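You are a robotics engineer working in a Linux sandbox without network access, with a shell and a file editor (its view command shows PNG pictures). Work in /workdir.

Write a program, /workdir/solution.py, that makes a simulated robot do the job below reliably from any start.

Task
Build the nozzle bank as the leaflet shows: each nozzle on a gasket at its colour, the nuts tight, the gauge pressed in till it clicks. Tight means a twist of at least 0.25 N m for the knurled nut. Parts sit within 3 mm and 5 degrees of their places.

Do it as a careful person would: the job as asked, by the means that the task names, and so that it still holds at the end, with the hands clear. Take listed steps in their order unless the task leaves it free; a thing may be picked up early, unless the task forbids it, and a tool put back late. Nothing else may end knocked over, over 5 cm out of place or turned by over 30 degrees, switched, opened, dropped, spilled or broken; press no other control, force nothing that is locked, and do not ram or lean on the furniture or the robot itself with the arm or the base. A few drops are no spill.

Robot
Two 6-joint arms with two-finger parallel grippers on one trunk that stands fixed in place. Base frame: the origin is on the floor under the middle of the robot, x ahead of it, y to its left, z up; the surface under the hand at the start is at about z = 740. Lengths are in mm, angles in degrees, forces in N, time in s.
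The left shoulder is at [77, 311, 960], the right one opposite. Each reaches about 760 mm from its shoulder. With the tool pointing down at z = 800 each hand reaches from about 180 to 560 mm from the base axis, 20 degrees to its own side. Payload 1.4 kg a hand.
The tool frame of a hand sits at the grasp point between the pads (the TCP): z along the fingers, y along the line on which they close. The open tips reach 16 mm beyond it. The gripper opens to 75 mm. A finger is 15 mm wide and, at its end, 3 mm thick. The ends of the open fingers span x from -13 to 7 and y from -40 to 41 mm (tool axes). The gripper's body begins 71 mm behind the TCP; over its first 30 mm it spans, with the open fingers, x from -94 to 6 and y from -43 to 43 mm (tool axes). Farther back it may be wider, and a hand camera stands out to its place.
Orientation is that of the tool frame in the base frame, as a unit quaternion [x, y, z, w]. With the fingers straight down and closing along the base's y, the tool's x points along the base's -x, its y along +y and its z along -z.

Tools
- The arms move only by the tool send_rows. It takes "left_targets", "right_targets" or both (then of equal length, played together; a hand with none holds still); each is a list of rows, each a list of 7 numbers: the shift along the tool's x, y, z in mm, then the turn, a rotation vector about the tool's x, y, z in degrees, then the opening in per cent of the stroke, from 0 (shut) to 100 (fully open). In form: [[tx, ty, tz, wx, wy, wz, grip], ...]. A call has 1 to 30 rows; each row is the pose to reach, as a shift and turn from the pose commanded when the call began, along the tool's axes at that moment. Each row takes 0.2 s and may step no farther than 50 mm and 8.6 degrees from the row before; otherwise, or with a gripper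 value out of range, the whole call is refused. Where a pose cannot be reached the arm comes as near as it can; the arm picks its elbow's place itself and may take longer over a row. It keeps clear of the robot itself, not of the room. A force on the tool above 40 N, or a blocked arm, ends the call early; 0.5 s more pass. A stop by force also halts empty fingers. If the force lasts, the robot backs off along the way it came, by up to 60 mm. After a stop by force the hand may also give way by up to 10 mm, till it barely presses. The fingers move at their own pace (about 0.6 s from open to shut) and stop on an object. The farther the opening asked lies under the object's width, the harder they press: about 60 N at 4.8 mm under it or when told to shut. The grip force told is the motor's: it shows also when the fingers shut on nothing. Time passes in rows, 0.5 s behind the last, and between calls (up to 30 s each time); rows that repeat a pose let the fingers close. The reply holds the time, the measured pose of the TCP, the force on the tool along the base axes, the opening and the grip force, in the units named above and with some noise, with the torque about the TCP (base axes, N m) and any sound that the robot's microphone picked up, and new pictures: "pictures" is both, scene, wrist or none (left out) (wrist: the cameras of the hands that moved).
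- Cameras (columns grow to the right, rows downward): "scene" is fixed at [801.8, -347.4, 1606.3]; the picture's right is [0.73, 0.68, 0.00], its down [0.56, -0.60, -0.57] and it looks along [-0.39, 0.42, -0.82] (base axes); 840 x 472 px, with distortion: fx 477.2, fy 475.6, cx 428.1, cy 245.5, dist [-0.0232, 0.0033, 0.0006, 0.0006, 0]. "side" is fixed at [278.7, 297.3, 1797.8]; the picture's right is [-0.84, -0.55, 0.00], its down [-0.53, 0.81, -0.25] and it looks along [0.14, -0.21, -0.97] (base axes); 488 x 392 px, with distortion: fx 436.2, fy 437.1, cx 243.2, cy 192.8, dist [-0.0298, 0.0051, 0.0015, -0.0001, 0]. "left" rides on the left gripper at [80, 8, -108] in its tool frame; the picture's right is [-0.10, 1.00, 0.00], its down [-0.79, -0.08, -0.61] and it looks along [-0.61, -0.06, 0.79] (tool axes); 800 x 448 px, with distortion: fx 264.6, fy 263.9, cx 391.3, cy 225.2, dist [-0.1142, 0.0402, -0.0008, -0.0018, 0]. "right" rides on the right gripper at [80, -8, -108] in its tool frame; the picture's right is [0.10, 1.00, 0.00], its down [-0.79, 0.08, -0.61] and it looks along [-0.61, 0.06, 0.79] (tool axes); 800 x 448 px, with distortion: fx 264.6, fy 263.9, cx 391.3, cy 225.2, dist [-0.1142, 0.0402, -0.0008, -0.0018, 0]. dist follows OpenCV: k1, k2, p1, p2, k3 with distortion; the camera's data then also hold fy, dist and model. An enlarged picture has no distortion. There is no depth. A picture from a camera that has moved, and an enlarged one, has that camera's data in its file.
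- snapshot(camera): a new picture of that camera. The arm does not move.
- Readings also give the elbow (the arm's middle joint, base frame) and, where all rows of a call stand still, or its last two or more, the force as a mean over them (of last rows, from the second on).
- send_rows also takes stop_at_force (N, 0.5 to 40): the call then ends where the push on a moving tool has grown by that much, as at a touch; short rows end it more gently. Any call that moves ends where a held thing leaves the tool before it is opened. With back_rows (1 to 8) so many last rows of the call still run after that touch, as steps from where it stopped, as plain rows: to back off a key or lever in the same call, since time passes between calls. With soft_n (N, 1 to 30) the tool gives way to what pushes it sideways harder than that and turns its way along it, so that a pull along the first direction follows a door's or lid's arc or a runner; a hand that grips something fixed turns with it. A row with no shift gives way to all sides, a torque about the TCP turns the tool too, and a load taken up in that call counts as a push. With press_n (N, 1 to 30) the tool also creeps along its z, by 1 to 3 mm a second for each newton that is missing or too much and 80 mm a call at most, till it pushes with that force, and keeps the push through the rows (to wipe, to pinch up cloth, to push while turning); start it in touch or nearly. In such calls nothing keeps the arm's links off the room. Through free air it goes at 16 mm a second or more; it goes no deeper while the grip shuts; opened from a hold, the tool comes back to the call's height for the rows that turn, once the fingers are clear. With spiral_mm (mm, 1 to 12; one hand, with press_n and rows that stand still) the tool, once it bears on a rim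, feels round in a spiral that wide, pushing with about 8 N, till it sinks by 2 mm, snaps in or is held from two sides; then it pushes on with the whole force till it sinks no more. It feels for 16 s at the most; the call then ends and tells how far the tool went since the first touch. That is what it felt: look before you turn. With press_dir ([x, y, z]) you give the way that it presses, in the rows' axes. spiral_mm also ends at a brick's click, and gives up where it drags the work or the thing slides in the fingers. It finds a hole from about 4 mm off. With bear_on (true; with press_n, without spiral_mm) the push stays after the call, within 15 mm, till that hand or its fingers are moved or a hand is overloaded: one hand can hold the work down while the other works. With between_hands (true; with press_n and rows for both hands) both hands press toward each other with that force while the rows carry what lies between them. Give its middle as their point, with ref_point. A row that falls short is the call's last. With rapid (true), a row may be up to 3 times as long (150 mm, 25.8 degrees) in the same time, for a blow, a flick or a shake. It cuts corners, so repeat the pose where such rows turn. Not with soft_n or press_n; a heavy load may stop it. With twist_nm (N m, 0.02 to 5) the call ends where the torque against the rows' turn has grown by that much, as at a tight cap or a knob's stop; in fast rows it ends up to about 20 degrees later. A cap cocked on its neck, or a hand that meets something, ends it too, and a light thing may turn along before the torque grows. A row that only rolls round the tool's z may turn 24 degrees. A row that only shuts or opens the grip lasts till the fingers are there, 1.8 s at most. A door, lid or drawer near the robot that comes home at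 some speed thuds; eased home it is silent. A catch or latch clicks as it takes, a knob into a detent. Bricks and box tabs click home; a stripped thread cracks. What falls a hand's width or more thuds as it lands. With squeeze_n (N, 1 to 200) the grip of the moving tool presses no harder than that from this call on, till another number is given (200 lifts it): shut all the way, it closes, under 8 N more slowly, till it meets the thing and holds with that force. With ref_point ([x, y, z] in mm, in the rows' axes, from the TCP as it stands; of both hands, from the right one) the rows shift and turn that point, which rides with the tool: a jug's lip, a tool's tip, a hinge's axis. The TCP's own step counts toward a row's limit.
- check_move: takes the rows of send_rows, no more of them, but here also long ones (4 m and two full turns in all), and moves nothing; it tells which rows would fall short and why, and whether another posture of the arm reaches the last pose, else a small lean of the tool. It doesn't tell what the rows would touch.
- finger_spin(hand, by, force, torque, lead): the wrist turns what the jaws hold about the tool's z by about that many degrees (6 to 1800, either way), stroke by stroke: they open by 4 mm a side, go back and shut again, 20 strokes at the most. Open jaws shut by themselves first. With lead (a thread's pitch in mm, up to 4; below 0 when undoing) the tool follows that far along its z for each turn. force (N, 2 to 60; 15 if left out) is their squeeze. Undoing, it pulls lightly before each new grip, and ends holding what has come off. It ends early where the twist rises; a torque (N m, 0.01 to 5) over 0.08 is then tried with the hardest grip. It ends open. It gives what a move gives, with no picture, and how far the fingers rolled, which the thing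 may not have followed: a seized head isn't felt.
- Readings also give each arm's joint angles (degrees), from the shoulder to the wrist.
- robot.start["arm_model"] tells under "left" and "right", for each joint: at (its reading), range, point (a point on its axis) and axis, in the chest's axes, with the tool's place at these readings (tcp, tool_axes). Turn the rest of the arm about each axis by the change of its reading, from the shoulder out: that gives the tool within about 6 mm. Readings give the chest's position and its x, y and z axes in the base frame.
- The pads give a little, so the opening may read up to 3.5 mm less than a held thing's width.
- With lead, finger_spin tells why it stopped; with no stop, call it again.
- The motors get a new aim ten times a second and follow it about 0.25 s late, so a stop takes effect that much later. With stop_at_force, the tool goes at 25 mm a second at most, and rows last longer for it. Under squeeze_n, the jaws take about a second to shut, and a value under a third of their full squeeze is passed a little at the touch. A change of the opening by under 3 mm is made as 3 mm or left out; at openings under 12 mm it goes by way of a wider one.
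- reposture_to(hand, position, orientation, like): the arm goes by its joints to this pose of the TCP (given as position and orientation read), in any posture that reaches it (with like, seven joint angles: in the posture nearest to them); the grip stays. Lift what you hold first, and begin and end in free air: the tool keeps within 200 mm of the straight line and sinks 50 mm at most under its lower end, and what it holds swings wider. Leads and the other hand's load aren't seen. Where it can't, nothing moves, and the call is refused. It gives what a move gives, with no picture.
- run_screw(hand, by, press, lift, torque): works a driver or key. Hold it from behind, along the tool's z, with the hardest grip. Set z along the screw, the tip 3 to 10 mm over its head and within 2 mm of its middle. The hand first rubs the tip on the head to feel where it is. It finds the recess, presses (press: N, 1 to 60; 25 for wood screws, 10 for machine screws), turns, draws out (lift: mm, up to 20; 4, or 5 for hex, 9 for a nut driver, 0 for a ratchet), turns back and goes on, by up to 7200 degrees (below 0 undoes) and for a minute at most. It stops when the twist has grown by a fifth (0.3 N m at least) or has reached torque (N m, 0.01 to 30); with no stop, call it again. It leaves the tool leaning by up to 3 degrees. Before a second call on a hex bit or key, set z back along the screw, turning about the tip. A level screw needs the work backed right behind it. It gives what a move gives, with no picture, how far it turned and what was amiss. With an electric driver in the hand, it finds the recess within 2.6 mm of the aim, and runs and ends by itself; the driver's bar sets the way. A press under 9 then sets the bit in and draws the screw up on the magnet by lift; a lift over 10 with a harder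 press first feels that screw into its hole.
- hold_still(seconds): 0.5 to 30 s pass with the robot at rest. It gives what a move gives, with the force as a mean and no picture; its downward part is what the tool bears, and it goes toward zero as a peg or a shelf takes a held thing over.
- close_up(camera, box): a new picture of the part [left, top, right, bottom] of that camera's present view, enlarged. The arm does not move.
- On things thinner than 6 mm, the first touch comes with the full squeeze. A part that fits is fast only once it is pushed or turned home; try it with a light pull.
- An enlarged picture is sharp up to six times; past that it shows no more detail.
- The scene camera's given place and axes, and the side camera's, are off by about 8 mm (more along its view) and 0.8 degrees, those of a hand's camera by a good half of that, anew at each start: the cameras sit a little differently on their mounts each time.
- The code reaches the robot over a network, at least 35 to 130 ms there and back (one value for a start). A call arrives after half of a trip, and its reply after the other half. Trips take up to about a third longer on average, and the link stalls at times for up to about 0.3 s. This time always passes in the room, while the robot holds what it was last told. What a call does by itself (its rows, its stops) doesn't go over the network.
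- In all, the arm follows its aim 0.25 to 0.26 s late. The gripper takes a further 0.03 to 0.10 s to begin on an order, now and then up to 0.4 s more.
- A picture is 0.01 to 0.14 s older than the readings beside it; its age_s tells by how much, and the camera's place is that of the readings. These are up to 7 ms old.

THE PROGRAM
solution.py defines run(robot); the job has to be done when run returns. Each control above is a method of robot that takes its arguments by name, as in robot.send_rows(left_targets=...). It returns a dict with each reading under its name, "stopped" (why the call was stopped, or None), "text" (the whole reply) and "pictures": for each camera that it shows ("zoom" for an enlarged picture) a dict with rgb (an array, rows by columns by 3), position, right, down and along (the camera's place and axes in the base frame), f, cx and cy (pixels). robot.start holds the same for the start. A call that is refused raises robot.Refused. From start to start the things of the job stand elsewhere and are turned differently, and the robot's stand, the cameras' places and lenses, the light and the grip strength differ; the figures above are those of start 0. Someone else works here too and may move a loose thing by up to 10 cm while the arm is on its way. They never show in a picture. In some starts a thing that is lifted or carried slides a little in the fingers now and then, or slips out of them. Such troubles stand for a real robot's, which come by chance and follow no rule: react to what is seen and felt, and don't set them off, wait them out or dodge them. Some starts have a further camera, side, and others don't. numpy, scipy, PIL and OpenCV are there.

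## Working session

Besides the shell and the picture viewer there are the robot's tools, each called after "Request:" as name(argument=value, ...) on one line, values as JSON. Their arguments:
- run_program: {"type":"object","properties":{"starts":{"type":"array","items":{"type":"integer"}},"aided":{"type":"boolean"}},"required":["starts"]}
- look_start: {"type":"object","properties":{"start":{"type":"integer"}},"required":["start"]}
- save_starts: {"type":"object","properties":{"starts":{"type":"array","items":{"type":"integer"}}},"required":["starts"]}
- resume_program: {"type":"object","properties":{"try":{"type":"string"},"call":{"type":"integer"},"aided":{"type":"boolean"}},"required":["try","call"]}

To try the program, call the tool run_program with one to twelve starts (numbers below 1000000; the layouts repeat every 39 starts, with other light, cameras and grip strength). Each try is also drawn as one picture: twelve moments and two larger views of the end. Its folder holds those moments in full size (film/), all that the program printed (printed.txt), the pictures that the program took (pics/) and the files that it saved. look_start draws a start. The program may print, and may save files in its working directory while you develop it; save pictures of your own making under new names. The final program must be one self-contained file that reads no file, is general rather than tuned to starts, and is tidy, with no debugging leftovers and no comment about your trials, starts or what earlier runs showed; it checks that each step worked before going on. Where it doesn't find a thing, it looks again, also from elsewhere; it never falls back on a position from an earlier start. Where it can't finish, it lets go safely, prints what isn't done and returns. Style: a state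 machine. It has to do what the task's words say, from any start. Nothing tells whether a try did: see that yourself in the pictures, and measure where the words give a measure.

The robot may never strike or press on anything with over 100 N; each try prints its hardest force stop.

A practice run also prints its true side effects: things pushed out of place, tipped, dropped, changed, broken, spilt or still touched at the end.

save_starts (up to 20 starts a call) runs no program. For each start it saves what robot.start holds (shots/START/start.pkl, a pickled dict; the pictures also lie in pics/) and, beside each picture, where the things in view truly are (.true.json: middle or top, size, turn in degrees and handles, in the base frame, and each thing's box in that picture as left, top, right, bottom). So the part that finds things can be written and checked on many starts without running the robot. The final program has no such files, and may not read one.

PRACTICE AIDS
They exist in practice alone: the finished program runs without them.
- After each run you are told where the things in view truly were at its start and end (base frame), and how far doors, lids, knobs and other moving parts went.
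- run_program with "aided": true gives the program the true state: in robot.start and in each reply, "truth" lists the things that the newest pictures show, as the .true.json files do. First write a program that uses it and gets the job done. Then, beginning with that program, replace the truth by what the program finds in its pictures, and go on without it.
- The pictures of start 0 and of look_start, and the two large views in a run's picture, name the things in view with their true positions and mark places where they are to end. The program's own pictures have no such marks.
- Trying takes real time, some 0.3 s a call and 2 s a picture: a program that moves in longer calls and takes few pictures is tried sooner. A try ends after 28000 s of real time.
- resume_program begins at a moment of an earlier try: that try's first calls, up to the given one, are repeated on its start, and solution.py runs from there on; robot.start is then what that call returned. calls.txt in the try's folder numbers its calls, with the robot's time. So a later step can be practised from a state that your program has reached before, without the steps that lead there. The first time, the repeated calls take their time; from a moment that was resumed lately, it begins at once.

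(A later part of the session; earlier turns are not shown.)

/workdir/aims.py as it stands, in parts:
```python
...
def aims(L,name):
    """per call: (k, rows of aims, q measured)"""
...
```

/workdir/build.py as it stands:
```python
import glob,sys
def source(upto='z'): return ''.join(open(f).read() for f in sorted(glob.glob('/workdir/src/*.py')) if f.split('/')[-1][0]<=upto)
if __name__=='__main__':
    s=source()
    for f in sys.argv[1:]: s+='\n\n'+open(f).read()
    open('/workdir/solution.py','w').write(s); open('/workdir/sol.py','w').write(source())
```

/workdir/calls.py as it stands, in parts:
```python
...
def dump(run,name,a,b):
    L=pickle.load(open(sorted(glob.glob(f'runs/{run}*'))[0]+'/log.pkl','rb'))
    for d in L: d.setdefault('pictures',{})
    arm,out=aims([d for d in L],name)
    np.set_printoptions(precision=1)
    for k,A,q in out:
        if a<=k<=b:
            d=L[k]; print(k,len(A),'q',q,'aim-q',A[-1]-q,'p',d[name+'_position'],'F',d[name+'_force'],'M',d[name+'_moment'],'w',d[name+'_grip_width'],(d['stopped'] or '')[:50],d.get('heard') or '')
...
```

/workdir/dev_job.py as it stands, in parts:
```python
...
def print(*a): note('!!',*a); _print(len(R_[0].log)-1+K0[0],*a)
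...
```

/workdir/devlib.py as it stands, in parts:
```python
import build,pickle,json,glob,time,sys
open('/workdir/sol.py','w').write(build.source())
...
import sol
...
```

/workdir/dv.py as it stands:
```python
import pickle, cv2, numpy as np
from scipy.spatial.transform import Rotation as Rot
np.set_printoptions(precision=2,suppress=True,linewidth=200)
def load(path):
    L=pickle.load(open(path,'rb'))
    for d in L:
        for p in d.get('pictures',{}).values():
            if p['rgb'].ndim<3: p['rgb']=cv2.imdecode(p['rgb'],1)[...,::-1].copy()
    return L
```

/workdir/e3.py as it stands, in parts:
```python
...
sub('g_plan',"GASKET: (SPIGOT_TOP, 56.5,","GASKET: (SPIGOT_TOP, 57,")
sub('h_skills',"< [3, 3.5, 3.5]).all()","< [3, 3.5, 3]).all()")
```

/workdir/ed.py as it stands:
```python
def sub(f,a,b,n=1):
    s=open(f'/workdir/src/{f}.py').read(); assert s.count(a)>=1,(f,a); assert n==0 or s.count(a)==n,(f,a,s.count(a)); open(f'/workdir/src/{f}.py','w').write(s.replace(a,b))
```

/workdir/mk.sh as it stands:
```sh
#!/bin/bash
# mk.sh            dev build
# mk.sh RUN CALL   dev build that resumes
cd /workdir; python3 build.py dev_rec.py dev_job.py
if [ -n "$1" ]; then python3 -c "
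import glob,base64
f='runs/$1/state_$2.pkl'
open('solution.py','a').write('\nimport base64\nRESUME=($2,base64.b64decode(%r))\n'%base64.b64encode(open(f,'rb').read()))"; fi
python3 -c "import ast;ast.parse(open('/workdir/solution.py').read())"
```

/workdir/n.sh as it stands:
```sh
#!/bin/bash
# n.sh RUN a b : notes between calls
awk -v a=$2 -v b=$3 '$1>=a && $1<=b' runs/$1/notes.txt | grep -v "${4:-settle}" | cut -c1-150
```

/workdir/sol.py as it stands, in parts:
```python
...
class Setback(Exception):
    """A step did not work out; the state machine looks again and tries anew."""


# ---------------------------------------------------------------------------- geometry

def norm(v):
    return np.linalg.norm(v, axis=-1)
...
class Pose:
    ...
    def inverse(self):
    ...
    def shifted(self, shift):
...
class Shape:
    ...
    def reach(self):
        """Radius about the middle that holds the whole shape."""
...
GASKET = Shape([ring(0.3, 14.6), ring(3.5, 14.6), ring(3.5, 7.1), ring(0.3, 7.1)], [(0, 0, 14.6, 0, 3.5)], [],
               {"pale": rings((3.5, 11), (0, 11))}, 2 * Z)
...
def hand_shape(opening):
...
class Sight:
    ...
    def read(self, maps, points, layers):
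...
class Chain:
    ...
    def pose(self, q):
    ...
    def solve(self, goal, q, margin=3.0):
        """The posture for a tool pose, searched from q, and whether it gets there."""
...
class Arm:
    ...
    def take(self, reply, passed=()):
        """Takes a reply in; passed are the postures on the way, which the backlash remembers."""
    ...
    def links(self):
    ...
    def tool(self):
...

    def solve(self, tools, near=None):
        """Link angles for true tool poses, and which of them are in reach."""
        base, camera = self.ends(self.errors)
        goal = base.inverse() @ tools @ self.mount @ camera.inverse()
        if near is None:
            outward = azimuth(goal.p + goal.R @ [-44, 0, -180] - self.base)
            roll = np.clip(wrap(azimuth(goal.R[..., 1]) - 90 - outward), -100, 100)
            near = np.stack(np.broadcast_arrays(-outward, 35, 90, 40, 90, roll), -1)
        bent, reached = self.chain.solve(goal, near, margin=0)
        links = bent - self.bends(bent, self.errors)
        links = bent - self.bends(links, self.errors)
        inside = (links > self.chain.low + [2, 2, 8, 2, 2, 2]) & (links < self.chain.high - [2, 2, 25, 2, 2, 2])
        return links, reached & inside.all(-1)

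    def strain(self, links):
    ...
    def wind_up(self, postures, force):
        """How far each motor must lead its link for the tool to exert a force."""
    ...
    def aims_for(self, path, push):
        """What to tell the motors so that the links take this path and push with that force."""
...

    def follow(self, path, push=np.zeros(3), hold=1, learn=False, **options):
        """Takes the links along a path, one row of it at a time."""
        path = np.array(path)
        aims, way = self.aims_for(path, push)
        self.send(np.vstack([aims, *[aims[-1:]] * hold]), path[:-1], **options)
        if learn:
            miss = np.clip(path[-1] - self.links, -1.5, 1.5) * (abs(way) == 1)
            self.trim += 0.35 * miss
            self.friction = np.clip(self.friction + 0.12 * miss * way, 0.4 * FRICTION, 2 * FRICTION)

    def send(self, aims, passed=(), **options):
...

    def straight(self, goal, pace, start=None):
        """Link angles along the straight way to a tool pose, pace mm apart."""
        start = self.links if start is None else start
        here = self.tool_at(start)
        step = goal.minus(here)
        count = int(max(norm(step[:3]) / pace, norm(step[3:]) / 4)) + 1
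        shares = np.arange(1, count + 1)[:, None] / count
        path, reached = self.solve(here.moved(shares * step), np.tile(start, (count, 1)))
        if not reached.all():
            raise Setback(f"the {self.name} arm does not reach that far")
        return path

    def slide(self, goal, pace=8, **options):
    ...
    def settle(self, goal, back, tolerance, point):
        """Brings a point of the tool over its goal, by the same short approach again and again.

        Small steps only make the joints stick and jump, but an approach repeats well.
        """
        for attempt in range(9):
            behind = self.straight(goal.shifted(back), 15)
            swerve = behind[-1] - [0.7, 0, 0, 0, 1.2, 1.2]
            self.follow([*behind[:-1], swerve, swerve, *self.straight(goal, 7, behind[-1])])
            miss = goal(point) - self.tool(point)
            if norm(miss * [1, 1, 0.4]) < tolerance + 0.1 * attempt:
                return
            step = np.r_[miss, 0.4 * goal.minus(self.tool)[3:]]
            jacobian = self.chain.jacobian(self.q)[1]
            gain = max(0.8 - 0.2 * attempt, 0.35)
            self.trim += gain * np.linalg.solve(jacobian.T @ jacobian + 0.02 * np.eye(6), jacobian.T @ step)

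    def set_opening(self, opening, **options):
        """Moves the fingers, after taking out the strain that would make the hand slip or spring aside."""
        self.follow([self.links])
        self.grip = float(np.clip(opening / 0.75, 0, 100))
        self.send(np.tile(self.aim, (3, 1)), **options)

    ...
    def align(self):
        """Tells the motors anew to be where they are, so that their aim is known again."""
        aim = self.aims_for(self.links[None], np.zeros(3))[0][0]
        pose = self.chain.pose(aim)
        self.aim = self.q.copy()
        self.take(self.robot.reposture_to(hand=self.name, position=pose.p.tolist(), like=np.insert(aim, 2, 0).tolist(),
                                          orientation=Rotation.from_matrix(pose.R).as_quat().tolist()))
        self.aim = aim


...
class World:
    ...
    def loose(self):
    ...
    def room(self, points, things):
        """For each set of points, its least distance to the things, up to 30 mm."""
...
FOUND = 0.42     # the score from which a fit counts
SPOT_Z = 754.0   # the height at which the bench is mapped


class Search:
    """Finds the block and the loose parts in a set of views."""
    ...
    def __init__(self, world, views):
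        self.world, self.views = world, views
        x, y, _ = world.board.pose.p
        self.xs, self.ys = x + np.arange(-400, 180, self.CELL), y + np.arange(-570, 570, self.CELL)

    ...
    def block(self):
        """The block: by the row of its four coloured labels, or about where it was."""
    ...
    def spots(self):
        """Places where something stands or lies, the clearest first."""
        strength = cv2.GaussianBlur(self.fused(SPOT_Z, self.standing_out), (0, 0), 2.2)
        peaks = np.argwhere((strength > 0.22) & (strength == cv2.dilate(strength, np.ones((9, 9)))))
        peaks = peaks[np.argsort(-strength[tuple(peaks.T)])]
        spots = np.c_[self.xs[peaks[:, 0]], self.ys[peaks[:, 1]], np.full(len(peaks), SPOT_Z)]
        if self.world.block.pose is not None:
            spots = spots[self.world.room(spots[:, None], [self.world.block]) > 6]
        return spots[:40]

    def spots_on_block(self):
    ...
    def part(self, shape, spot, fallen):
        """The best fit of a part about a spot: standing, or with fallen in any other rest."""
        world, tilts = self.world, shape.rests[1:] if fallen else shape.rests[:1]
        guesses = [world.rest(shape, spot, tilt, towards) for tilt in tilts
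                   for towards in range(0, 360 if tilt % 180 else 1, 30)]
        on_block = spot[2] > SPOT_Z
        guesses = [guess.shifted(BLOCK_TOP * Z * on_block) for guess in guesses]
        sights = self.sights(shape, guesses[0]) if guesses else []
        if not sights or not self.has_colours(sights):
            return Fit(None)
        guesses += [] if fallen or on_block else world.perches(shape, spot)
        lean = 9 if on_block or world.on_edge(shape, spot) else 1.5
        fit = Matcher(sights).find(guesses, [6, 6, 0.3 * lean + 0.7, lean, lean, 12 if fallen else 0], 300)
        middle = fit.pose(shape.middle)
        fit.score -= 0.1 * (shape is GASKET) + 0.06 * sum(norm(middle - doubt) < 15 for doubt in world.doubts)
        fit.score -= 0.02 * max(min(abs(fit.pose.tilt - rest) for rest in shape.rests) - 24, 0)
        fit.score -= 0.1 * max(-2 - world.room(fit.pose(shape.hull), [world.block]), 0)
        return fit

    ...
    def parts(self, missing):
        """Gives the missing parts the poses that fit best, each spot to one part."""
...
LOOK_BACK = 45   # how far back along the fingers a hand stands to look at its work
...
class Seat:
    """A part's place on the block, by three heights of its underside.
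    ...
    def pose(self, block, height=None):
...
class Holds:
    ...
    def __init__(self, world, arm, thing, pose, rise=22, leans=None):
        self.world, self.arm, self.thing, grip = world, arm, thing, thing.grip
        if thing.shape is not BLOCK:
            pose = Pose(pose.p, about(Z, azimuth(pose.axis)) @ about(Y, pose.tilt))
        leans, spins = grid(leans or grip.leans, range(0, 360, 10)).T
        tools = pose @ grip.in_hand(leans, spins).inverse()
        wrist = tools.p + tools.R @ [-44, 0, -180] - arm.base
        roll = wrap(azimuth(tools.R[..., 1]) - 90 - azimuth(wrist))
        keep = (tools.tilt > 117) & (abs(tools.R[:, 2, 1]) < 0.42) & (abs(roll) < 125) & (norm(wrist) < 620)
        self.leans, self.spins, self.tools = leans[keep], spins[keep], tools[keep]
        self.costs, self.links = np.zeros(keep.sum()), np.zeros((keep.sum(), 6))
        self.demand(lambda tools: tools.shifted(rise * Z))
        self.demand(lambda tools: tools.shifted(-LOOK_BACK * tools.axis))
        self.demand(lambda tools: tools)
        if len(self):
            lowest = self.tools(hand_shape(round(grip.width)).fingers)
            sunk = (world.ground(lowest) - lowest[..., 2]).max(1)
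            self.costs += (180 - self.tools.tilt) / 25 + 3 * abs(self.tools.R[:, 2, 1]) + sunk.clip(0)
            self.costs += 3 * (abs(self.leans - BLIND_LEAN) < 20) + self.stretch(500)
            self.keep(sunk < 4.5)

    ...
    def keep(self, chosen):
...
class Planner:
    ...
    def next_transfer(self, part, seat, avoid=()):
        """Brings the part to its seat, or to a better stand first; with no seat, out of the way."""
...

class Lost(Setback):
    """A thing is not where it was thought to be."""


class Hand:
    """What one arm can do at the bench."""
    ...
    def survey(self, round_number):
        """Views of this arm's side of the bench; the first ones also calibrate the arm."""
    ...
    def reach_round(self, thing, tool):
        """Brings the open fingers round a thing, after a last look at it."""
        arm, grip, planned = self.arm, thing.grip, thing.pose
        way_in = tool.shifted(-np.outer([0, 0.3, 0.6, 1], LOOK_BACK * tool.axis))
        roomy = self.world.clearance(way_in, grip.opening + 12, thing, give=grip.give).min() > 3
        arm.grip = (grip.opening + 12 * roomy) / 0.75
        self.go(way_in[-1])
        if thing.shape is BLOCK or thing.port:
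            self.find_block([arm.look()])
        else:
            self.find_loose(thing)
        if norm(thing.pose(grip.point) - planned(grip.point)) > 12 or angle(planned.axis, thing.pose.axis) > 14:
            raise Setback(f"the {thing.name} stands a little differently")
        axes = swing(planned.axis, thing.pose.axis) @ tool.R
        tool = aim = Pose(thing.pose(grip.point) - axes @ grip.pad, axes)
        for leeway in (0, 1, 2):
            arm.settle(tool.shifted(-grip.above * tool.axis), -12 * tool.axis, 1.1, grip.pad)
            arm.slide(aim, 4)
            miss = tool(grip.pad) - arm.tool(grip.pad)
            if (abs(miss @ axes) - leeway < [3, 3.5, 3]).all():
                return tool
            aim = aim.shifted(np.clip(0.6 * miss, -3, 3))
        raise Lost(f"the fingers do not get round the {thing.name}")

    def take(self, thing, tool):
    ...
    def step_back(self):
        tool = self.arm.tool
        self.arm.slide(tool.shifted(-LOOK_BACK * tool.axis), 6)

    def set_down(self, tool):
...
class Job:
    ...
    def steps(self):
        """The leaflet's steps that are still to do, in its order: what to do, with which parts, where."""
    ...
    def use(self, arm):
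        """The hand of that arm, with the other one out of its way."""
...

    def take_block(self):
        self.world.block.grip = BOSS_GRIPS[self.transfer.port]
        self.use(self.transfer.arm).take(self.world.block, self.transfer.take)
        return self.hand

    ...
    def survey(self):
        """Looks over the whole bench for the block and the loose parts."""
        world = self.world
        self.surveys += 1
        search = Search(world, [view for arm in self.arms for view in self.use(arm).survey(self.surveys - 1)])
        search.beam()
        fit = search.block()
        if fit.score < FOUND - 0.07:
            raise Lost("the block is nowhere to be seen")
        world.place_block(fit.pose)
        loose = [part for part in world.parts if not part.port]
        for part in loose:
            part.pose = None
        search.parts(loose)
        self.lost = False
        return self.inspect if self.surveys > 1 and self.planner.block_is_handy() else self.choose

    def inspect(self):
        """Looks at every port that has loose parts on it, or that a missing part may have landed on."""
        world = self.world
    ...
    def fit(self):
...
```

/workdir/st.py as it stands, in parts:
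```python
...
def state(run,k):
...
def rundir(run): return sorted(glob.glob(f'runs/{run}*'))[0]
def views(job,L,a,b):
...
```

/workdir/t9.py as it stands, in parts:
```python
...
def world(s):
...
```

```bash
cd /workdir; cat aims.py; cat > t53.py <<'E'
from devlib import *
from aims import aims
np.set_printoptions(precision=1,linewidth=220)
rows=[]
for d in sorted(glob.glob('runs/028_*/notes.txt')):
    N=open(d).read().split('\n'); L=pickle.load(open(d[:-9]+'log.pkl','rb'))
    for x in L: x.setdefault('pictures',{})
    O={n:aims(L,n) for n in('left','right')}
    for l in N:
        w=l.split(); k=int(w[0])
        if len(w)>2 and w[1]=='round':
            n=w[2]; name=w[3] if w[3] in('gasket','nut','block','gauge') else 'nozzle'
            arm,out=O[n]; o={k:(A,q) for k,A,q in out}
            if not all(j in o for j in(k,k+1,k+2)): continue
            P=[arm.chain.pose(o[j][1]).p for j in(k,k+1,k+2)]
            rows.append(dict(run=d[5:16],k=k,n=n,name=name,P=P,A=[o[j][0][-1] for j in(k-1,k,k+1,k+2) if j in o],Q=[o[j][1] for j in(k,k+1,k+2)],path=o[k][0],F=[L[j][n+'_force'] for j in (k,k+1,k+2)],miss=l.split('[')[-1]))
    del L
pickle.dump(rows,open('relax.pkl','wb'))
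for nm in('gasket','nozzle','nut','gauge','block'):
    R=[r for r in rows if r['name']==nm]
    a=np.array([r['P'][1]-r['P'][0] for r in R]); b=np.array([r['P'][2]-r['P'][1] for r in R]); print(nm,len(R),'relax',a.mean(0),a.std(0),'shut',b.mean(0),b.std(0))
for r in rows:
    if r['name']=='gasket': print(r['run'],r['k'],r['n'][0],'el %.0f'%r['Q'][0][2],'relax',r['P'][1]-r['P'][0],'shut',r['P'][2]-r['P'][1],'a-q',r['A'][-3]-r['Q'][0],'->',r['A'][-2]-r['Q'][0],'dq',r['Q'][2]-r['Q'][0],r['miss'])
E
python3 t53.py
```

```text
from devlib import *
class FR:
    def __init__(s,st): s.start=st
def aims(L,name):
    """per call: (k, rows of aims, q measured)"""
    arm=Arm(FR(L[0]),name); ch=arm.chain; aim=arm.q.copy(); out=[]
    for k,d in enumerate(L[1:],1):
        if d['call']=='reposture_to' and d['kw']['hand']==name:
            aim=np.delete(d['kw']['like'],2); arm.take(d); out.append((k,aim[None],arm.q.copy())); continue
        rows=d['kw'].get(name+'_targets')
        if rows is None: continue
        rows=np.array(rows); P=ch.pose(aim)@Pose().moved(rows[:,:6]); A=[]
        for i in range(len(rows)):
            aim,_=ch.solve(P[i],aim,0); A.append(aim)
        arm.take(d); out.append((k,np.array(A),arm.q.copy()))
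    return arm,out
if __name__=='__main__':
    L=load('runs/015_start0/log.pkl'); arm,out=aims(L,'left'); q0=None
    for k,A,q in out:
        if 39<=k<=53 or 92<=k<=131:
            print(k,len(A),'dq',(q-q0).round(2),'aim-q',(A[-1]-q).round(2), 'F',L[k]['left_force'])
        q0=q
gasket 38 relax [-0.1  0.   0.5] [1.1 0.6 1.4] shut [0.3 0.1 0.2] [1.1 0.7 1.2]
nozzle 38 relax [-0.2  0.1  0.3] [0.8 0.5 0.8] shut [ 0.1  0.1 -0.1] [0.8 0.4 0.6]
nut 57 relax [-0.3 -0.2  0.5] [0.9 0.8 1. ] shut [ 0.2 -0.1 -0.1] [0.8 0.7 0.8]
gauge 7 relax [-0.3 -0.2  1.3] [0.3 1.  2.2] shut [-0.   0.2 -0.1] [0.3 0.2 0.5]
block 19 relax [ 0.4 -0.   0.9] [0.5 0.5 0.8] shut [ 0.1 -0.2  0. ] [0.3 0.6 0.2]
028_start14 75 l el 84 relax [-0.   0.3  0.2] shut [ 0.9 -0.4  0.1] a-q [ 0.3  1.1  0.4 -0.8  0.4  0.4] -> [ 0.2  0.  -0.  -0.2  0.   0.1] dq [-0.1  0.  -0.2 -0.  -0.1  0. ] -0.5  0.5  1.2]
028_start14 95 l el 79 relax [-0.2  0.2  0.3] shut [ 1.  -0.3 -0.3] a-q [ 0.3  0.9  0.2 -0.3  0.4  0.3] -> [ 0.2  0.   0.2 -0.3  0.   0.2] dq [-0.  -0.   0.  -0.2 -0.1 -0. ] -0.8  0.3 -1.5]
028_start14 117 r el 50 relax [ 0.3 -0.3  2. ] shut [1.6 0.6 1.2] a-q [ 0.3  1.   0.2 -0.6  0.4  0.4] -> [-0.  -0.1 -0.3  0.2  0.1  0.1] dq [-0.1 -0.1 -0.5  0.3 -0.   0. ] 0.3 0.1 2.5]
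028_start14 136 r el 79 relax [ 0.1 -0.1  1. ] shut [-0.   0.3 -0.6] a-q [ 0.1  0.7  0.8 -0.9  0.3 -0.2] -> [ 0.2 -0.2  0.4 -0.4  0.1  0.3] dq [-0.  -0.1  0.2 -0.2 -0.1  0.1] -0.6  0.2 -0.7]
028_start17 144 l el 55 relax [ 0.2 -0.4  0.4] shut [ 0.   0.4 -0.2] a-q [ 0.4  0.9  0.4 -0.6  0.6  0.5] -> [ 0.2 -0.1  0.6 -0.6  0.2  0.1] dq [ 0.1 -0.  -0.  -0.   0.2  0.1] -0.4  0.6 -1.1]
028_start17 164 l el 55 relax [-0.8  0.6 -0.3] shut [ 0.2 -0.2 -0.8] a-q [ 0.3  1.2  0.3 -0.9  0.2  0.2] -> [ 0.3 -0.1  0.6 -0.5  0.2  0.2] dq [-0.  -0.   0.3 -0.2 -0.1 -0.1] -1.5  0.1  2. ]
028_start17 184 l el 39 relax [ 0.  -0.8  0.8] shut [ 0.5 -0.5 -0.4] a-q [ 0.1  0.6  0.8 -1.2  0.8 -0. ] -> [ 0.2 -0.1  0.2 -0.2  0.2  0.2] dq [ 0.  -0.  -0.1 -0.2 -0.1 -0.1] 0.4 1.2 0.5]
028_start17 206 r el 118 relax [ 0.1 -0.1  0.2] shut [-2.2 -1.1  0.7] a-q [ 0.2  0.9  0.4 -0.6 -0.4  0.1] -> [ 0.1 -0.1  0.1 -0.1  0.2  0. ] dq [-0.  -0.2  0.   0.7 -0.1 -0. ] 0.5 0.2 0.8]
028_start17 268 r el 57 relax [-3.9 -0.5 -4.3] shut [2.4 1.3 1.4] a-q [ 0.4  1.  -0.4 -0.3  0.6  0.7] -> [ 0.3 -0.1  0.6 -0.4  0.1  0.2] dq [ 0.1 -0.1  1.  -0.9 -0.1  0.1] -0.1 -0.2  0.2]
028_start22 80 l el 82 relax [-0.1  0.4  0.4] shut [-0.1 -0.2 -0. ] a-q [ 0.2  1.2  0.2 -0.7  0.1 -0. ] -> [ 0.1  0.2 -0.4  0.3  0.1  0.2] dq [-0.  -0.  -0.   0.1  0.   0. ] -2.1 -0.6 -0.2]
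028_start22 103 l el 73 relax [ 0.2 -1.1  1.8] shut [ 0.2 -0.5 -0.1] a-q [-0.   0.6  1.1 -1.   0.4  0.3] -> [ 0.2 -0.2  0.3 -0.1  0.1  0.2] dq [ 0.2 -0.1 -0.2  0.1 -0.  -0. ] -0.   0.7  1.1]
028_start22 128 r el 52 relax [3.1 1.8 4.4] shut [ 2. -1.  2.] a-q [ 0.2  0.8  0.3 -0.8  0.3 -0.2] -> [ 0.3  0.5 -1.5  0.8  0.1  0.2] dq [-0.   0.2 -2.1  1.2  0.5 -0.1] -0.3 -0.3  1.2]
028_start22 192 r el 54 relax [2.3 1.4 2.9] shut [-1.  -0.2 -0.9] a-q [ 0.2  0.9 -0.3  0.   0.5  0.3] -> [ 0.2  0.3 -0.9  0.5  0.1  0.1] dq [ 0.1  0.  -0.6  0.3  0.   0. ] -0.5 -0.3 -2.1]
028_start22 219 r el 70 relax [-0.1 -0.2  0.7] shut [-0.8  1.3  0. ] a-q [ 0.3  0.7  0.9 -1.2  0.2 -0.2] -> [ 0.2 -0.1 -0.   0.1  0.1  0.2] dq [ 0.1 -0.1  0.1  0.1 -0.3  0.1] -2.9  1.7  1.4]
028_start23 77 l el 59 relax [-1.   0.5 -0.8] shut [ 0.5 -0.8  0.1] a-q [ 0.3  1.   0.4 -0.4  0.7  0.3] -> [ 0.1  0.2 -0.  -0.   0.   0.1] dq [ 0.   0.   0.1 -0.1 -0.   0. ]  0.5  0.6 -0.3]
028_start23 97 l el 59 relax [-0.5 -0.3  0.1] shut [-0.6 -0.3 -0.9] a-q [ 0.2  0.5  0.6 -0.5  0.4  0.2] -> [ 0.3 -0.  -0.   0.1  0.1  0.2] dq [ 0.1 -0.1  0.3 -0.1 -0.   0. ] -0.4 -0.1 -1.1]
028_start23 116 l el 53 relax [-0.   0.   0.4] shut [ 0.2  0.3 -0.1] a-q [ 0.3  0.7  0.5 -0.6  0.5  0.2] -> [ 0.1 -0.1  0.4 -0.4  0.2  0.1] dq [-0.1 -0.   0.  -0.  -0.  -0. ] 0.2 0.3 0.2]
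028_start23 136 l el 48 relax [-2.1  1.1 -4. ] shut [ 0.5 -0.2  0.1] a-q [ 0.2  0.8  0.1 -0.9 -0.3  0.3] -> [ 0.2  0.   0.7 -0.6  0.1  0.1] dq [-0.  -0.1  1.1 -0.8  0.  -0. ] -1.   0.6  1. ]
028_start26 74 l el 55 relax [-0.1  0.1  0.2] shut [0.  0.2 0.1] a-q [ 0.2  0.6  0.4 -0.9  0.3  0.3] -> [ 0.1  0.1  0.2 -0.3  0.   0.1] dq [-0.1 -0.   0.   0.  -0.1 -0. ] -0.1  0.4 -1.2]
028_start26 91 l el 58 relax [ 0.2 -0.1  0.2] shut [ 0.  -0.1  0.1] a-q [ 0.2  0.5  1.2 -1.   0.3  0.3] -> [ 0.1 -0.   0.2 -0.4  0.   0.1] dq [ 0.   0.1 -0.2  0.1 -0.1 -0. ] -0.   1.1  0. ]
028_start26 117 r el 41 relax [-1.2 -0.5 -0.3] shut [2.4 2.2 5.7] a-q [ 0.1  0.3 -0.7  0.2  0.2  0. ] -> [ 0.2 -0.1 -1.1  0.9  0.   0.1] dq [ 0.1 -0.3 -0.6  0.4 -0.1 -0.1] -0.2  0.9 -0.8]
028_start26 138 r el 55 relax [-0.4  0.9  0.6] shut [-1.6  0.3 -2.7] a-q [ 0.   1.  -0.2 -0.5  0.2 -0.3] -> [ 0.3 -0.2  0.7 -0.6  0.1  0.3] dq [ 0.2 -0.1  0.7 -0.5 -0.  -0. ] -0.6 -2.   1.8]
028_start27 91 l el 92 relax [ 1.3 -0.5  1.3] shut [ 1.8 -0.6  2.1] a-q [ 0.4  0.6  0.5 -0.5  0.5  0.6] -> [ 0.1  0.  -0.9  0.7  0.1  0.1] dq [ 0.   0.  -1.   0.8 -0.   0. ] 1.3 0.4 1.3]
028_start27 146 l el 94 relax [-0.5 -0.4  0.3] shut [-2.1  0.5 -1.1] a-q [ 0.   0.9  0.3 -0.8  0.4  0.2] -> [ 0.2 -0.   0.7 -0.5  0.2  0.2] dq [ 0.1 -0.1  0.5 -0.1 -0.1 -0. ] -2.9 -0.9 -1.8]
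028_start27 176 l el 121 relax [-0.8 -1.   0.3] shut [-0.2 -0.1 -0. ] a-q [-0.1  0.8  0.5 -0.9  0.5 -0.3] -> [ 0.2  0.1  0.1 -0.1  0.2  0.2] dq [ 0.2 -0.  -0.   0.  -0.   0.1] -0.6  0.5  1.1]
028_start27 198 l el 85 relax [0.5 0.4 0.4] shut [-0.2 -0.4 -0.3] a-q [ 0.5  0.9  0.1 -0.3  0.5  0.2] -> [ 0.2  0.1  0.2 -0.2  0.1  0.2] dq [-0.1 -0.  -0.  -0.  -0.1  0.1]  0.2  0.2 -0.1]
028_start27 225 r el 75 relax [ 0.2 -0.3  0.3] shut [-0.  -0.2 -0.2] a-q [ 0.4 -0.   1.5 -0.8  0.9  0.1] -> [-0.1 -0.8  1.1 -0.3  0.4 -0.4] dq [-0.1 -0.1  0.1 -0.  -0.1  0. ]  1.2 -0.2  1.5]
028_start27 245 r el 88 relax [-0.1 -0.9  0.5] shut [ 0.2  0.2 -0.3] a-q [ 0.2  0.1  0.7 -0.   0.8 -0.8] -> [-0.1 -0.8  0.6  0.4  0.5 -0.4] dq [-0.1 -0.   0.   0.1 -0.1 -0. ]  0.3 -0.4  1.7]
028_start5/ 81 l el 66 relax [ 0. -0. -0.] shut [-1.   0.7 -0.7] a-q [ 0.2  0.9  0.1 -0.7  0.6  0.4] -> [ 0.1  0.   0.4 -0.2  0.   0. ] dq [-0.1 -0.1  0.4 -0.2 -0.1 -0. ] 0.7 0.7 0.6]
028_start5/ 103 r el 54 relax [0.1 0.4 1.9] shut [2.2 1.2 1.2] a-q [ 0.2  0.6  0.2 -0.8  0.3 -0.2] -> [ 0.1  0.4 -1.2  0.8  0.1  0.1] dq [-0.   0.  -0.8  0.3 -0.1  0.1] -0.6  2.7 -2.2]
028_start5/ 127 r el 56 relax [-0.5  0.5  0.3] shut [ 2.1 -0.1  0.9] a-q [ 0.   0.5  0.1 -1.1 -0.1  0.2] -> [ 0.3  0.2 -0.2 -0.1  0.1  0.2] dq [ 0.1 -0.1 -0.2 -0.1  0.4 -0.2]  2.  -1.8  1.6]
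028_start5/ 199 l el 93 relax [-0.2 -0.5  0.3] shut [ 0.3 -0.4  0.2] a-q [-0.1  0.9  0.3 -0.7 -0.3  0.2] -> [ 0.1 -0.2  0.1 -0.2 -0.  -0. ] dq [ 0.1 -0.1 -0.   0.  -0.  -0.1] -0.1 -0.8  2. ]
028_start8/ 73 l el 85 relax [-0.  -0.1  0.6] shut [-0.2  0.1 -0.1] a-q [ 0.3  0.8  0.6 -0.8  0.5  0.4] -> [0.2 0.1 0.  0.  0.1 0.1] dq [-0.  -0.1  0.   0.1 -0.  -0. ] -1.4 -0.2 -0.7]
028_start8/ 92 l el 124 relax [0.1 0.1 0.3] shut [-0.  -0.3  0.1] a-q [ 0.1  0.5  0.6 -0.9  0.2 -0.3] -> [ 0.1 -0.1 -0.1 -0.   0.1 -0. ] dq [ 0.  -0.1 -0.   0.1  0.   0.1] -1.  -0.5 -0.3]
028_start8/ 144 l el 48 relax [ 1.  -0.1  1. ] shut [ 0.2  1.8 -0.5] a-q [ 0.1  1.5 -1.4  1.   0.2  0.1] -> [ 0.1  0.1  0.4 -0.1  0.1  0. ] dq [ 0.  -0.   0.  -0.4  0.6 -0.1] -2.  -0.   0.8]
028_start8/ 193 l el 80 relax [0.1 0.6 0.5] shut [ 1.4 -0.5  0.7] a-q [ 0.3  0.7  0.2 -0.9  0.4 -0. ] -> [ 0.1  0.2 -0.5  0.2  0.1  0. ] dq [-0.1 -0.  -0.2  0.1 -0.  -0. ] -2.9 -1.5 -1.3]
028_start8/ 210 l el 54 relax [ 0.4 -0.   2.1] shut [ 0.2 -0.4  0.1] a-q [ 0.4  1.  -0.1 -0.2  0.6 -0.2] -> [ 0.1  0.3 -0.8  0.5  0.1  0.1] dq [-0.   0.  -0.5  0.5 -0.1  0. ] -0.1 -1.1 -1.2]
028_start8/ 231 r el 51 relax [ 0.  -0.1  0.5] shut [-0.5  0.1  0.2] a-q [ 0.5  0.4  2.  -1.  -0.3 -0.1] -> [ 0.4 -0.7  1.8 -0.6  0.5  0.3] dq [ 0.1 -0.1 -0.   0.1  0.2  0.4] 1.  0.9 2.5]
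```

```bash
cd /workdir; ./n.sh 028_start17 179 202; ./n.sh 028_start5 368 376;  cat > t54.py <<'E'
from st import *
for run,k,s in(('028_start17',199,201),('028_start5',373,375),('028_start8',298,300)):
    L=pickle.load(open(rundir(run)+'/log.pkl','rb')); job=state(run,s); arm=job.arms[0]; arm.take(L[k]); t=arm.tool
    print(run,arm.links,t.p,180-t.tilt,arm.chain.low,arm.chain.high)
    for d in(0,10,20,30,45): print('  ',d,*arm.solve(t.shifted(-d*t.axis),arm.links))
E
python3 t54.py
```

```text
179   fit block 0.63 0.94 [-1.1  0.3 -0.3  0.   0.1  0.1]
179   fit gasket 0.47 0.92 [-0.3  0.5 -0.   2.2 -2.   0. ]
179   sits gasket blue True False
179 PICK gasket
181   fit gasket 0.75 1.00 [ 1.7  0.5  2.7 -0.2  2.4  0. ]
184   round left gasket 6 [0.4 1.2 0.5]
186   shut 27.9 12.6
187 FIT gasket
191   fit gasket 0.63 1.00 [ 0.5 -0.1 -3.   4.1  0.9 -0.2]
191   fit block 0.66 0.88 [-0.4 -0.4 -0.   0.1 -0.1  0.1]
197   height 55.1
197   insert green True [-0.   0.1  5.1]
199 !! Setback: the left arm does not reach that far
199 RECOVER gasket
201 PICK gasket
368   fit block 0.73 0.76 [-0.   0.4 -0.   0.1 -0.1  0. ]
368   fit gasket 0.62 0.92 [ 0.2 -0.1 -0.8 -0.2 -0.1 -0. ]
368   sits gasket red True False
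368 PICK red nozzle
371   fit red 0.54 1.00 [ 3.3  0.5 -1.8 -0.1 -0.1  1.7]
373 !! Setback: the left arm does not reach that far
373 RECOVER red nozzle
375 PICK red nozzle
028_start17 [51.2  64.08 46.53 76.14 88.31 57.52] [314.91 -72.91 810.84] 6.250907125676434 [-148.  -88.    2.  -88.    2. -118.] [173. 118. 175.  88. 178. 118.]
   0 [51.2  64.08 46.54 76.14 88.31 57.52] True
   10 [51.14 64.03 44.36 78.36 88.32 57.46] True
   20 [51.08 64.16 41.84 80.75 88.33 57.41] True
   30 [51.02 64.49 38.92 83.33 88.33 57.35] True
   45 [50.94 65.61 33.36 87.79 88.34 57.26] False
028_start5 [-19.63  24.25 149.51   5.98  55.14 111.91] [325.47 235.62 776.13] 32.48994873470386 [-148.  -88.    2.  -88.    2. -118.] [173. 118. 175.  88. 178. 118.]
   0 [-19.63  24.25 149.51   5.98  55.14 111.91] True
   10 [-21.03  21.92 149.15   9.54  55.11 110.24] True
   20 [-22.43  19.69 148.68  13.13  55.1  108.57] True
   30 [-23.83  17.57 148.1   16.72  55.11 106.91] True
   45 [-25.92  14.61 147.02  22.1   55.17 104.41] True
028_start8 [ 5.44 63.95 50.66 26.48 88.16  5.94] [680.47 238.23 807.87] 36.695269533350825 [-148.  -88.    2.  -88.    2. -118.] [173. 118. 175.  88. 178. 118.]
   0 [ 5.44 63.94 50.67 26.47 88.16  5.94] True
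   10 [ 5.41 61.39 53.79 25.92 88.14  5.92] True
   20 [ 5.38 58.96 56.6  25.53 88.12  5.89] True
   30 [ 5.35 56.65 59.13 25.32 88.1   5.86] True
   45 [ 5.29 53.33 62.55 25.22 88.07  5.82] True
```

```bash
cd /workdir; python3 - <<'E'
from ed import sub
# Lost next to Setback
sub('h_skills','''class Lost(Setback):
    """A thing is not where it was thought to be."""


''','')
sub('a_base','''    """A step did not work out; the state machine looks again and tries anew."""
''','''    """A step did not work out; the state machine looks again and tries anew."""


class Lost(Setback):
    """A thing is not where it was thought to be."""
''')
# reach
sub('d_arm','''    def solve(self, tools, near=None):
        """Link angles for true tool poses, and which of them are in reach."""''','''    def solve(self, tools, near=None, slack=0):
        """Link angles for true tool poses, and which of them are in reach with a margin, less the slack."""''')
sub('d_arm','''        inside = (links > self.chain.low + [2, 2, 8, 2, 2, 2]) & (links < self.chain.high - [2, 2, 25, 2, 2, 2])
        return links, reached & inside.all(-1)
''','''        spare = np.minimum(links - self.chain.low - [2, 2, 8, 2, 2, 2], self.chain.high - links - [2, 2, 25, 2, 2, 2])
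        return links, reached & (spare.min(-1) > -slack)
''')
sub('d_arm','''    def straight(self, goal, pace, start=None):
        """Link angles along the straight way to a tool pose, pace mm apart."""''','''    def straight(self, goal, pace, start=None, roughly=False):
        """Link angles along the straight way to a tool pose, pace mm apart; roughly, as near it as they get."""''')
sub('d_arm','''np.tile(start, (count, 1)))
        if not reached.all():''','''np.tile(start, (count, 1)), 4)
        if not reached.all() and not roughly:''')
sub('h_skills','''        tool = self.arm.tool
        self.arm.slide(tool.shifted(-LOOK_BACK * tool.axis), 6)
''','''        tool = self.arm.tool
        self.arm.follow(self.arm.straight(tool.shifted(-LOOK_BACK * tool.axis), 6, roughly=True))
''')
# settle
sub('d_arm','''        for attempt in range(9):
            behind''','''        trim, corrected = self.trim.copy(), np.zeros(3)
        for attempt in range(9):
            behind''')
sub('d_arm','''            gain = max(0.8 - 0.2 * attempt, 0.35)
''','''            gain = max(0.8 - 0.2 * attempt, 0.35)
            corrected += gain * miss
            if norm(corrected) > 22:
                self.trim = trim
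                raise Lost(f"something is in the way of the {self.name} hand")
''')
sub('d_arm','''        self.follow([self.links])
        self.grip =''','''        self.send(np.tile(self.at_ease(), (2, 1)))
        self.grip =''')
sub('d_arm','''    def follow(self, path,''','''    def at_ease(self):
        """What to tell the motors so that no joint is near slipping either way."""
        return self.q + self.trim.clip(-0.2, 0.2) + self.wind_up(self.links, self.load * Z)

    def follow(self, path,''')
sub('d_arm','''        aim = self.aims_for(self.links[None], np.zeros(3))[0][0]
''','''        aim = self.at_ease()
''')
# holds
sub('g_plan','''hand_shape(round(grip.width)).fingers)''','''hand_shape(round(grip.opening)).fingers)''')
sub('g_plan','''self.keep(sunk < 4.5)''','''self.keep(sunk < 5.5)''')
sub('h_skills','''        arm.grip = (grip.opening + 12 * roomy) / 0.75
''','''        arm.grip = (grip.opening + 12 * (roomy and abs(tool.R[2, 1]) < 0.15)) / 0.75
''')
# search
sub('f_search','''        self.world, self.views = world, views
''','''        self.world, self.views = world, views
        self.earlier = [(part.shape, part.middle) for part in world.loose()]
''')
sub('f_search','''        """Places where something stands or lies, the clearest first."""''','''        """Places where something stood before, then those where something shows, the clearest first."""''')
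sub('f_search','''        if self.world.block.pose is not None:
            spots = spots[self.world.room(spots[:, None], [self.world.block]) > 6]
        return spots[:40]
''','''        for _, (x, y, _) in self.earlier:
            spots = np.vstack([[x, y, SPOT_Z], spots[norm(spots - [x, y, SPOT_Z]) > 6]])
        return spots[self.world.room(spots[:, None], [self.world.block]) > 6][:45]
''')
sub('f_search','''        fit.score -= 0.1 * (shape is GASKET) + 0.06 * sum(norm(middle - doubt) < 15 for doubt in world.doubts)
''','''        by_leaflet = world.board.pose.inverse()(middle)[0] > LETTERING_X
        fit.score -= 0.1 * (shape is GASKET) + 0.25 * by_leaflet
        fit.score -= 0.06 * sum(norm(middle - doubt) < 15 for doubt in world.doubts)
        fit.score += 0.04 * any(other is shape and norm(middle - place) < 5 for other, place in self.earlier)
''')
sub('f_search','''SPOT_Z = 754.0   # the height at which the bench is mapped
''','''SPOT_Z = 754.0   # the height at which the bench is mapped
LETTERING_X = 115   # beyond this on the board, its print and the leaflet's foot look like parts
''')
sub('i_job','''        self.surveys += 1
        search = Search(world, [view for arm in self.arms for view in self.use(arm).survey(self.surveys - 1)])
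''','''        search = Search(world, self.look_round())
''')
sub('i_job','''        search.parts(loose)
        self.lost = False
''','''        search.parts(loose)
        if any(part.pose is None for part in loose):
            search.views += self.look_round()
            search.parts(loose)
        self.lost = False
''')
sub('i_job','''    def take_block(self):''','''    def look_round(self):
        """Views of the whole bench, from other places than last time."""
        self.surveys += 1
        return [view for arm in self.arms for view in self.use(arm).survey(self.surveys - 1)]

    def take_block(self):''')
E
cat > t55.py <<'E'
from st import *
from kept import *
def go(run,a,b,k0,k):
    L=load(rundir(run)+'/log.pkl'); job=state(run,k); w=job.world; old=state(run,k0).world
    V=views(job,L,a,b); del L
    s=Search(w,V); loose=[p for p in w.parts if not p.port]; was={id(p):p.pose for p in loose}
    s.earlier=[(p.shape,p.middle) for p in old.loose()]
    for p in loose: p.pose=None
    for _ in range(2):
        t0=time.time(); s.parts(loose); print(run,a,'missing',[p.name for p in loose if p.pose is None],'%.0fs'%(time.time()-t0))
        if all(p.pose is not None for p in loose): break
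    print('  ',[(p.name,*w.board.pose.inverse()(p.middle).round().astype(int).tolist(),round(p.pose.tilt)) for p in loose if p.pose is not None])
for a in sys.argv[1:]:
    r,*x=a.split(':'); go(r,*map(int,x))
E
python3 build.py >/dev/null; ./mk.sh; (python3 t55.py 028_start27:295:332:282:345 028_start8:99:136:88:136 028_start5:0:38:38:38 > o1.txt 2>&1 & python3 t55.py 028_start22:135:173:118:180 028_start8:150:187:136:187 >o2.txt 2>&1; wait); cat o1.txt o2.txt
```

```text
028_start27 295 missing [] 19s
   [('yellow nozzle', -58, 235, 21, 0), ('blue nozzle', -208, 200, 13, 0), ('green nozzle', -191, 230, 4, 97), ('nut', -133, -368, 8, 19), ('nut', 30, -320, 10, 0), ('nut', 26, -255, 10, 0), ('nut', -118, -252, 10, 0), ('gauge', -156, -179, 19, 0)]
028_start8 99 missing ['gasket'] 27s
028_start8 99 missing ['gasket'] 10s
   [('gasket', -118, -115, 11, 0), ('gasket', -119, 106, 11, 0), ('gasket', -118, -54, 11, 0), ('yellow nozzle', -90, 247, 21, 0), ('blue nozzle', -191, 308, 13, 0), ('green nozzle', -206, 152, 13, 0), ('red nozzle', -58, 305, 21, 0), ('nut', -11, -265, 10, 0), ('nut', -32, -370, 9, 16), ('nut', -253, -202, 2, 0), ('nut', -118, -252, 10, 0), ('gauge', -150, -171, 18, 19)]
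028_start5 0 missing [] 26s
   [('gasket', -118, -115, 11, 0), ('gasket', -119, 106, 11, 0), ('gasket', -119, -53, 11, 0), ('gasket', -119, 168, 11, 0), ('yellow nozzle', -95, 238, 21, 0), ('blue nozzle', -288, 180, 13, 0), ('green nozzle', -148, 223, 21, 0), ('red nozzle', -84, 307, 21, 0), ('nut', -119, -252, 10, 0), ('nut', -47, -252, 10, 0), ('nut', 61, -272, 10, 0), ('nut', -118, -325, 10, 0), ('gauge', -144, -179, 27, 0)]
028_start22 135 missing [] 20s
   [('gasket', -118, -115, 11, 0), ('gasket', -119, -54, 11, 0), ('yellow nozzle', -59, 235, 21, 0), ('blue nozzle', -269, 268, 13, 0), ('green nozzle', -110, 246, 21, 0), ('red nozzle', -71, 348, 21, 0), ('nut', -317, -133, 2, 0), ('nut', 0, -248, 10, 0), ('nut', 4, -330, 10, 0), ('nut', -157, -307, 9, 20), ('gauge', -184, -138, 19, 0)]
028_start8 150 missing ['gasket'] 30s
028_start8 150 missing ['gasket'] 11s
   [('gasket', -118, -115, 11, 0), ('gasket', -119, -53, 11, 0), ('gasket', -118, 106, 11, 0), ('yellow nozzle', -90, 247, 21, 0), ('blue nozzle', -191, 307, 13, 0), ('green nozzle', -206, 151, 13, 0), ('red nozzle', -59, 305, 21, 0), ('nut', -251, -203, 2, 0), ('nut', -33, -369, 9, 21), ('nut', -119, -253, 10, 0), ('nut', -10, -265, 10, 0), ('gauge', -150, -160, 15, 34)]
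```

```bash
cd /workdir; cat t9.py; cat > t56.py <<'E'
from st import *
for a in sys.argv[1:]:
    run,k=a.split(':'); job=state(run,int(k)); w=job.world
    for part in w.loose():
        if part.pose.tilt<25: continue
        port=[s[2] for s in job.steps() if part in s[1]][0]; seat=Seat(port,part.shape); t0=time.time()
        t=job.planner.next_transfer(part,seat)
        print(a,part.name,part.middle,round(part.pose.tilt),t and (t.arm.name,'lean %.0f'%(180-t.take.tilt),'close %.2f'%t.take.R[2,1],'cost %.1f'%t.cost,bool(t.seat)),'%.0fs'%(time.time()-t0))
E
python3 t56.py 028_start26:218 028_start26:286 028_start26:350 028_start27:345 028_start17:261 028_start8:187 028_start22:180
```

```text
from devlib import *
class R: pass
def world(s):
    T=truth(s); r=R(); r.start=pickle.load(open(f'shots/{s}/start.pkl','rb')); W=World(board_truth(T)); A=[Arm(r,h) for h in ('left','right')]
    rng=np.random.default_rng(s)
    for t in T:
        n=t['name']; c=np.array(t['centre'],float)
        if 'block' in n: W.block.pose=level(*c[:2],748,t['yaw'])@Pose([-11,0,0]); continue
        p=[p for p in W.parts if p.name in n and p.pose is None and 'board' not in n]
        if not p: continue
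        p=p[0]; h=19 if p.shape is GAUGE else p.shape.middle[2]
        if t['tilt']>45: p.pose=W.rest(p.shape,c,97,rng.uniform(0,360))
        elif t['tilt']>2: p.pose=W.perches(p.shape,c)[-4]
        else: p.pose=Pose(c-h*Z)
    return W,A
def desc(t): return f"{t.arm.name[0]}{180-t.take.tilt:.0f}>{180-t.put.tilt:.0f}:{t.cost:.1f}"
def stage(W,p,t):
    pose=t.put@t.take.inverse()@p.pose; tilt=min(p.shape.rests,key=lambda r:abs(r-pose.tilt)); p.pose=W.rest(p.shape,pose(p.shape.middle),tilt,azimuth(pose.axis))
if __name__=='__main__':
  for s in map(int,sys.argv[1:]):
    W,A=world(s); P=Planner(W,A); t0=time.time(); out=[]
    for st,bl in P.stations():
        t=P.block_transfer(st)
        if t: break
    if not t: out.append('NO BLOCK'); st,bl=P.stations()[0]
    out.append(f"st {st.p[:2]} {st.yaw:.0f} h{P.carry_height(st)-740:.0f} {desc(t) if t else ''} blockers {[p.name for p in bl]}")
    for p in bl:
        t=P.next_transfer(p,None,[Thing('x',BLOCK,st)]); out.append(desc(t) if t else 'NOMOVE')
        if t: stage(W,p,t)
    W.block.pose=st
    for group in (W.gaskets,W.nozzles,W.nuts,[W.gauge]):
        out.append('|')
        ports=sorted(PORT_X,key=lambda c:-st([PORT_X[c],0,0])[1]) if len(group)>1 else ['socket']
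        for port in ports:
            seat=Seat(port,group[0].shape); c=[p for p in group if not p.port and p.pose is not None and (group is not W.nozzles or port in p.name)]
            if not c: out.append('absent'); continue
            p=max(c,key=lambda p:p.middle[1]) ; o=[]
            for k in range(4):
                t=P.next_transfer(p,seat); o.append(desc(t) if t else f'FAIL{p.middle}')
                if not t or t.seat: break
                stage(W,p,t)
            out.append('+'.join(o)); p.port=port; p.pose=seat.pose(W.block)
    print(s,' '.join(out),f'{time.time()-t0:.0f}s',flush=True)
028_start26:218 red nozzle [560.44 449.96 752.36] 97 ('left', 'lean 11', 'close 0.00', 'cost 2.7', False) 5s
028_start26:286 red nozzle [562.03 450.35 752.36] 97 ('left', 'lean 11', 'close 0.00', 'cost 2.6', False) 5s
028_start26:350 red nozzle [561.84 449.94 752.36] 97 ('left', 'lean 11', 'close 0.00', 'cost 2.8', False) 5s
028_start27:345 green nozzle [315.85 231.88 752.36] 97 ('left', 'lean 1', 'close 0.00', 'cost 0.1', False) 6s
028_start17:261 blue nozzle [448.   353.57 752.36] 97 ('left', 'lean 43', 'close 0.00', 'cost 11.8', True) 6s
028_start8:187 gauge [421.9  -98.59 762.87] 34 ('right', 'lean 4', 'close 0.00', 'cost 1.4', True) 1s
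```

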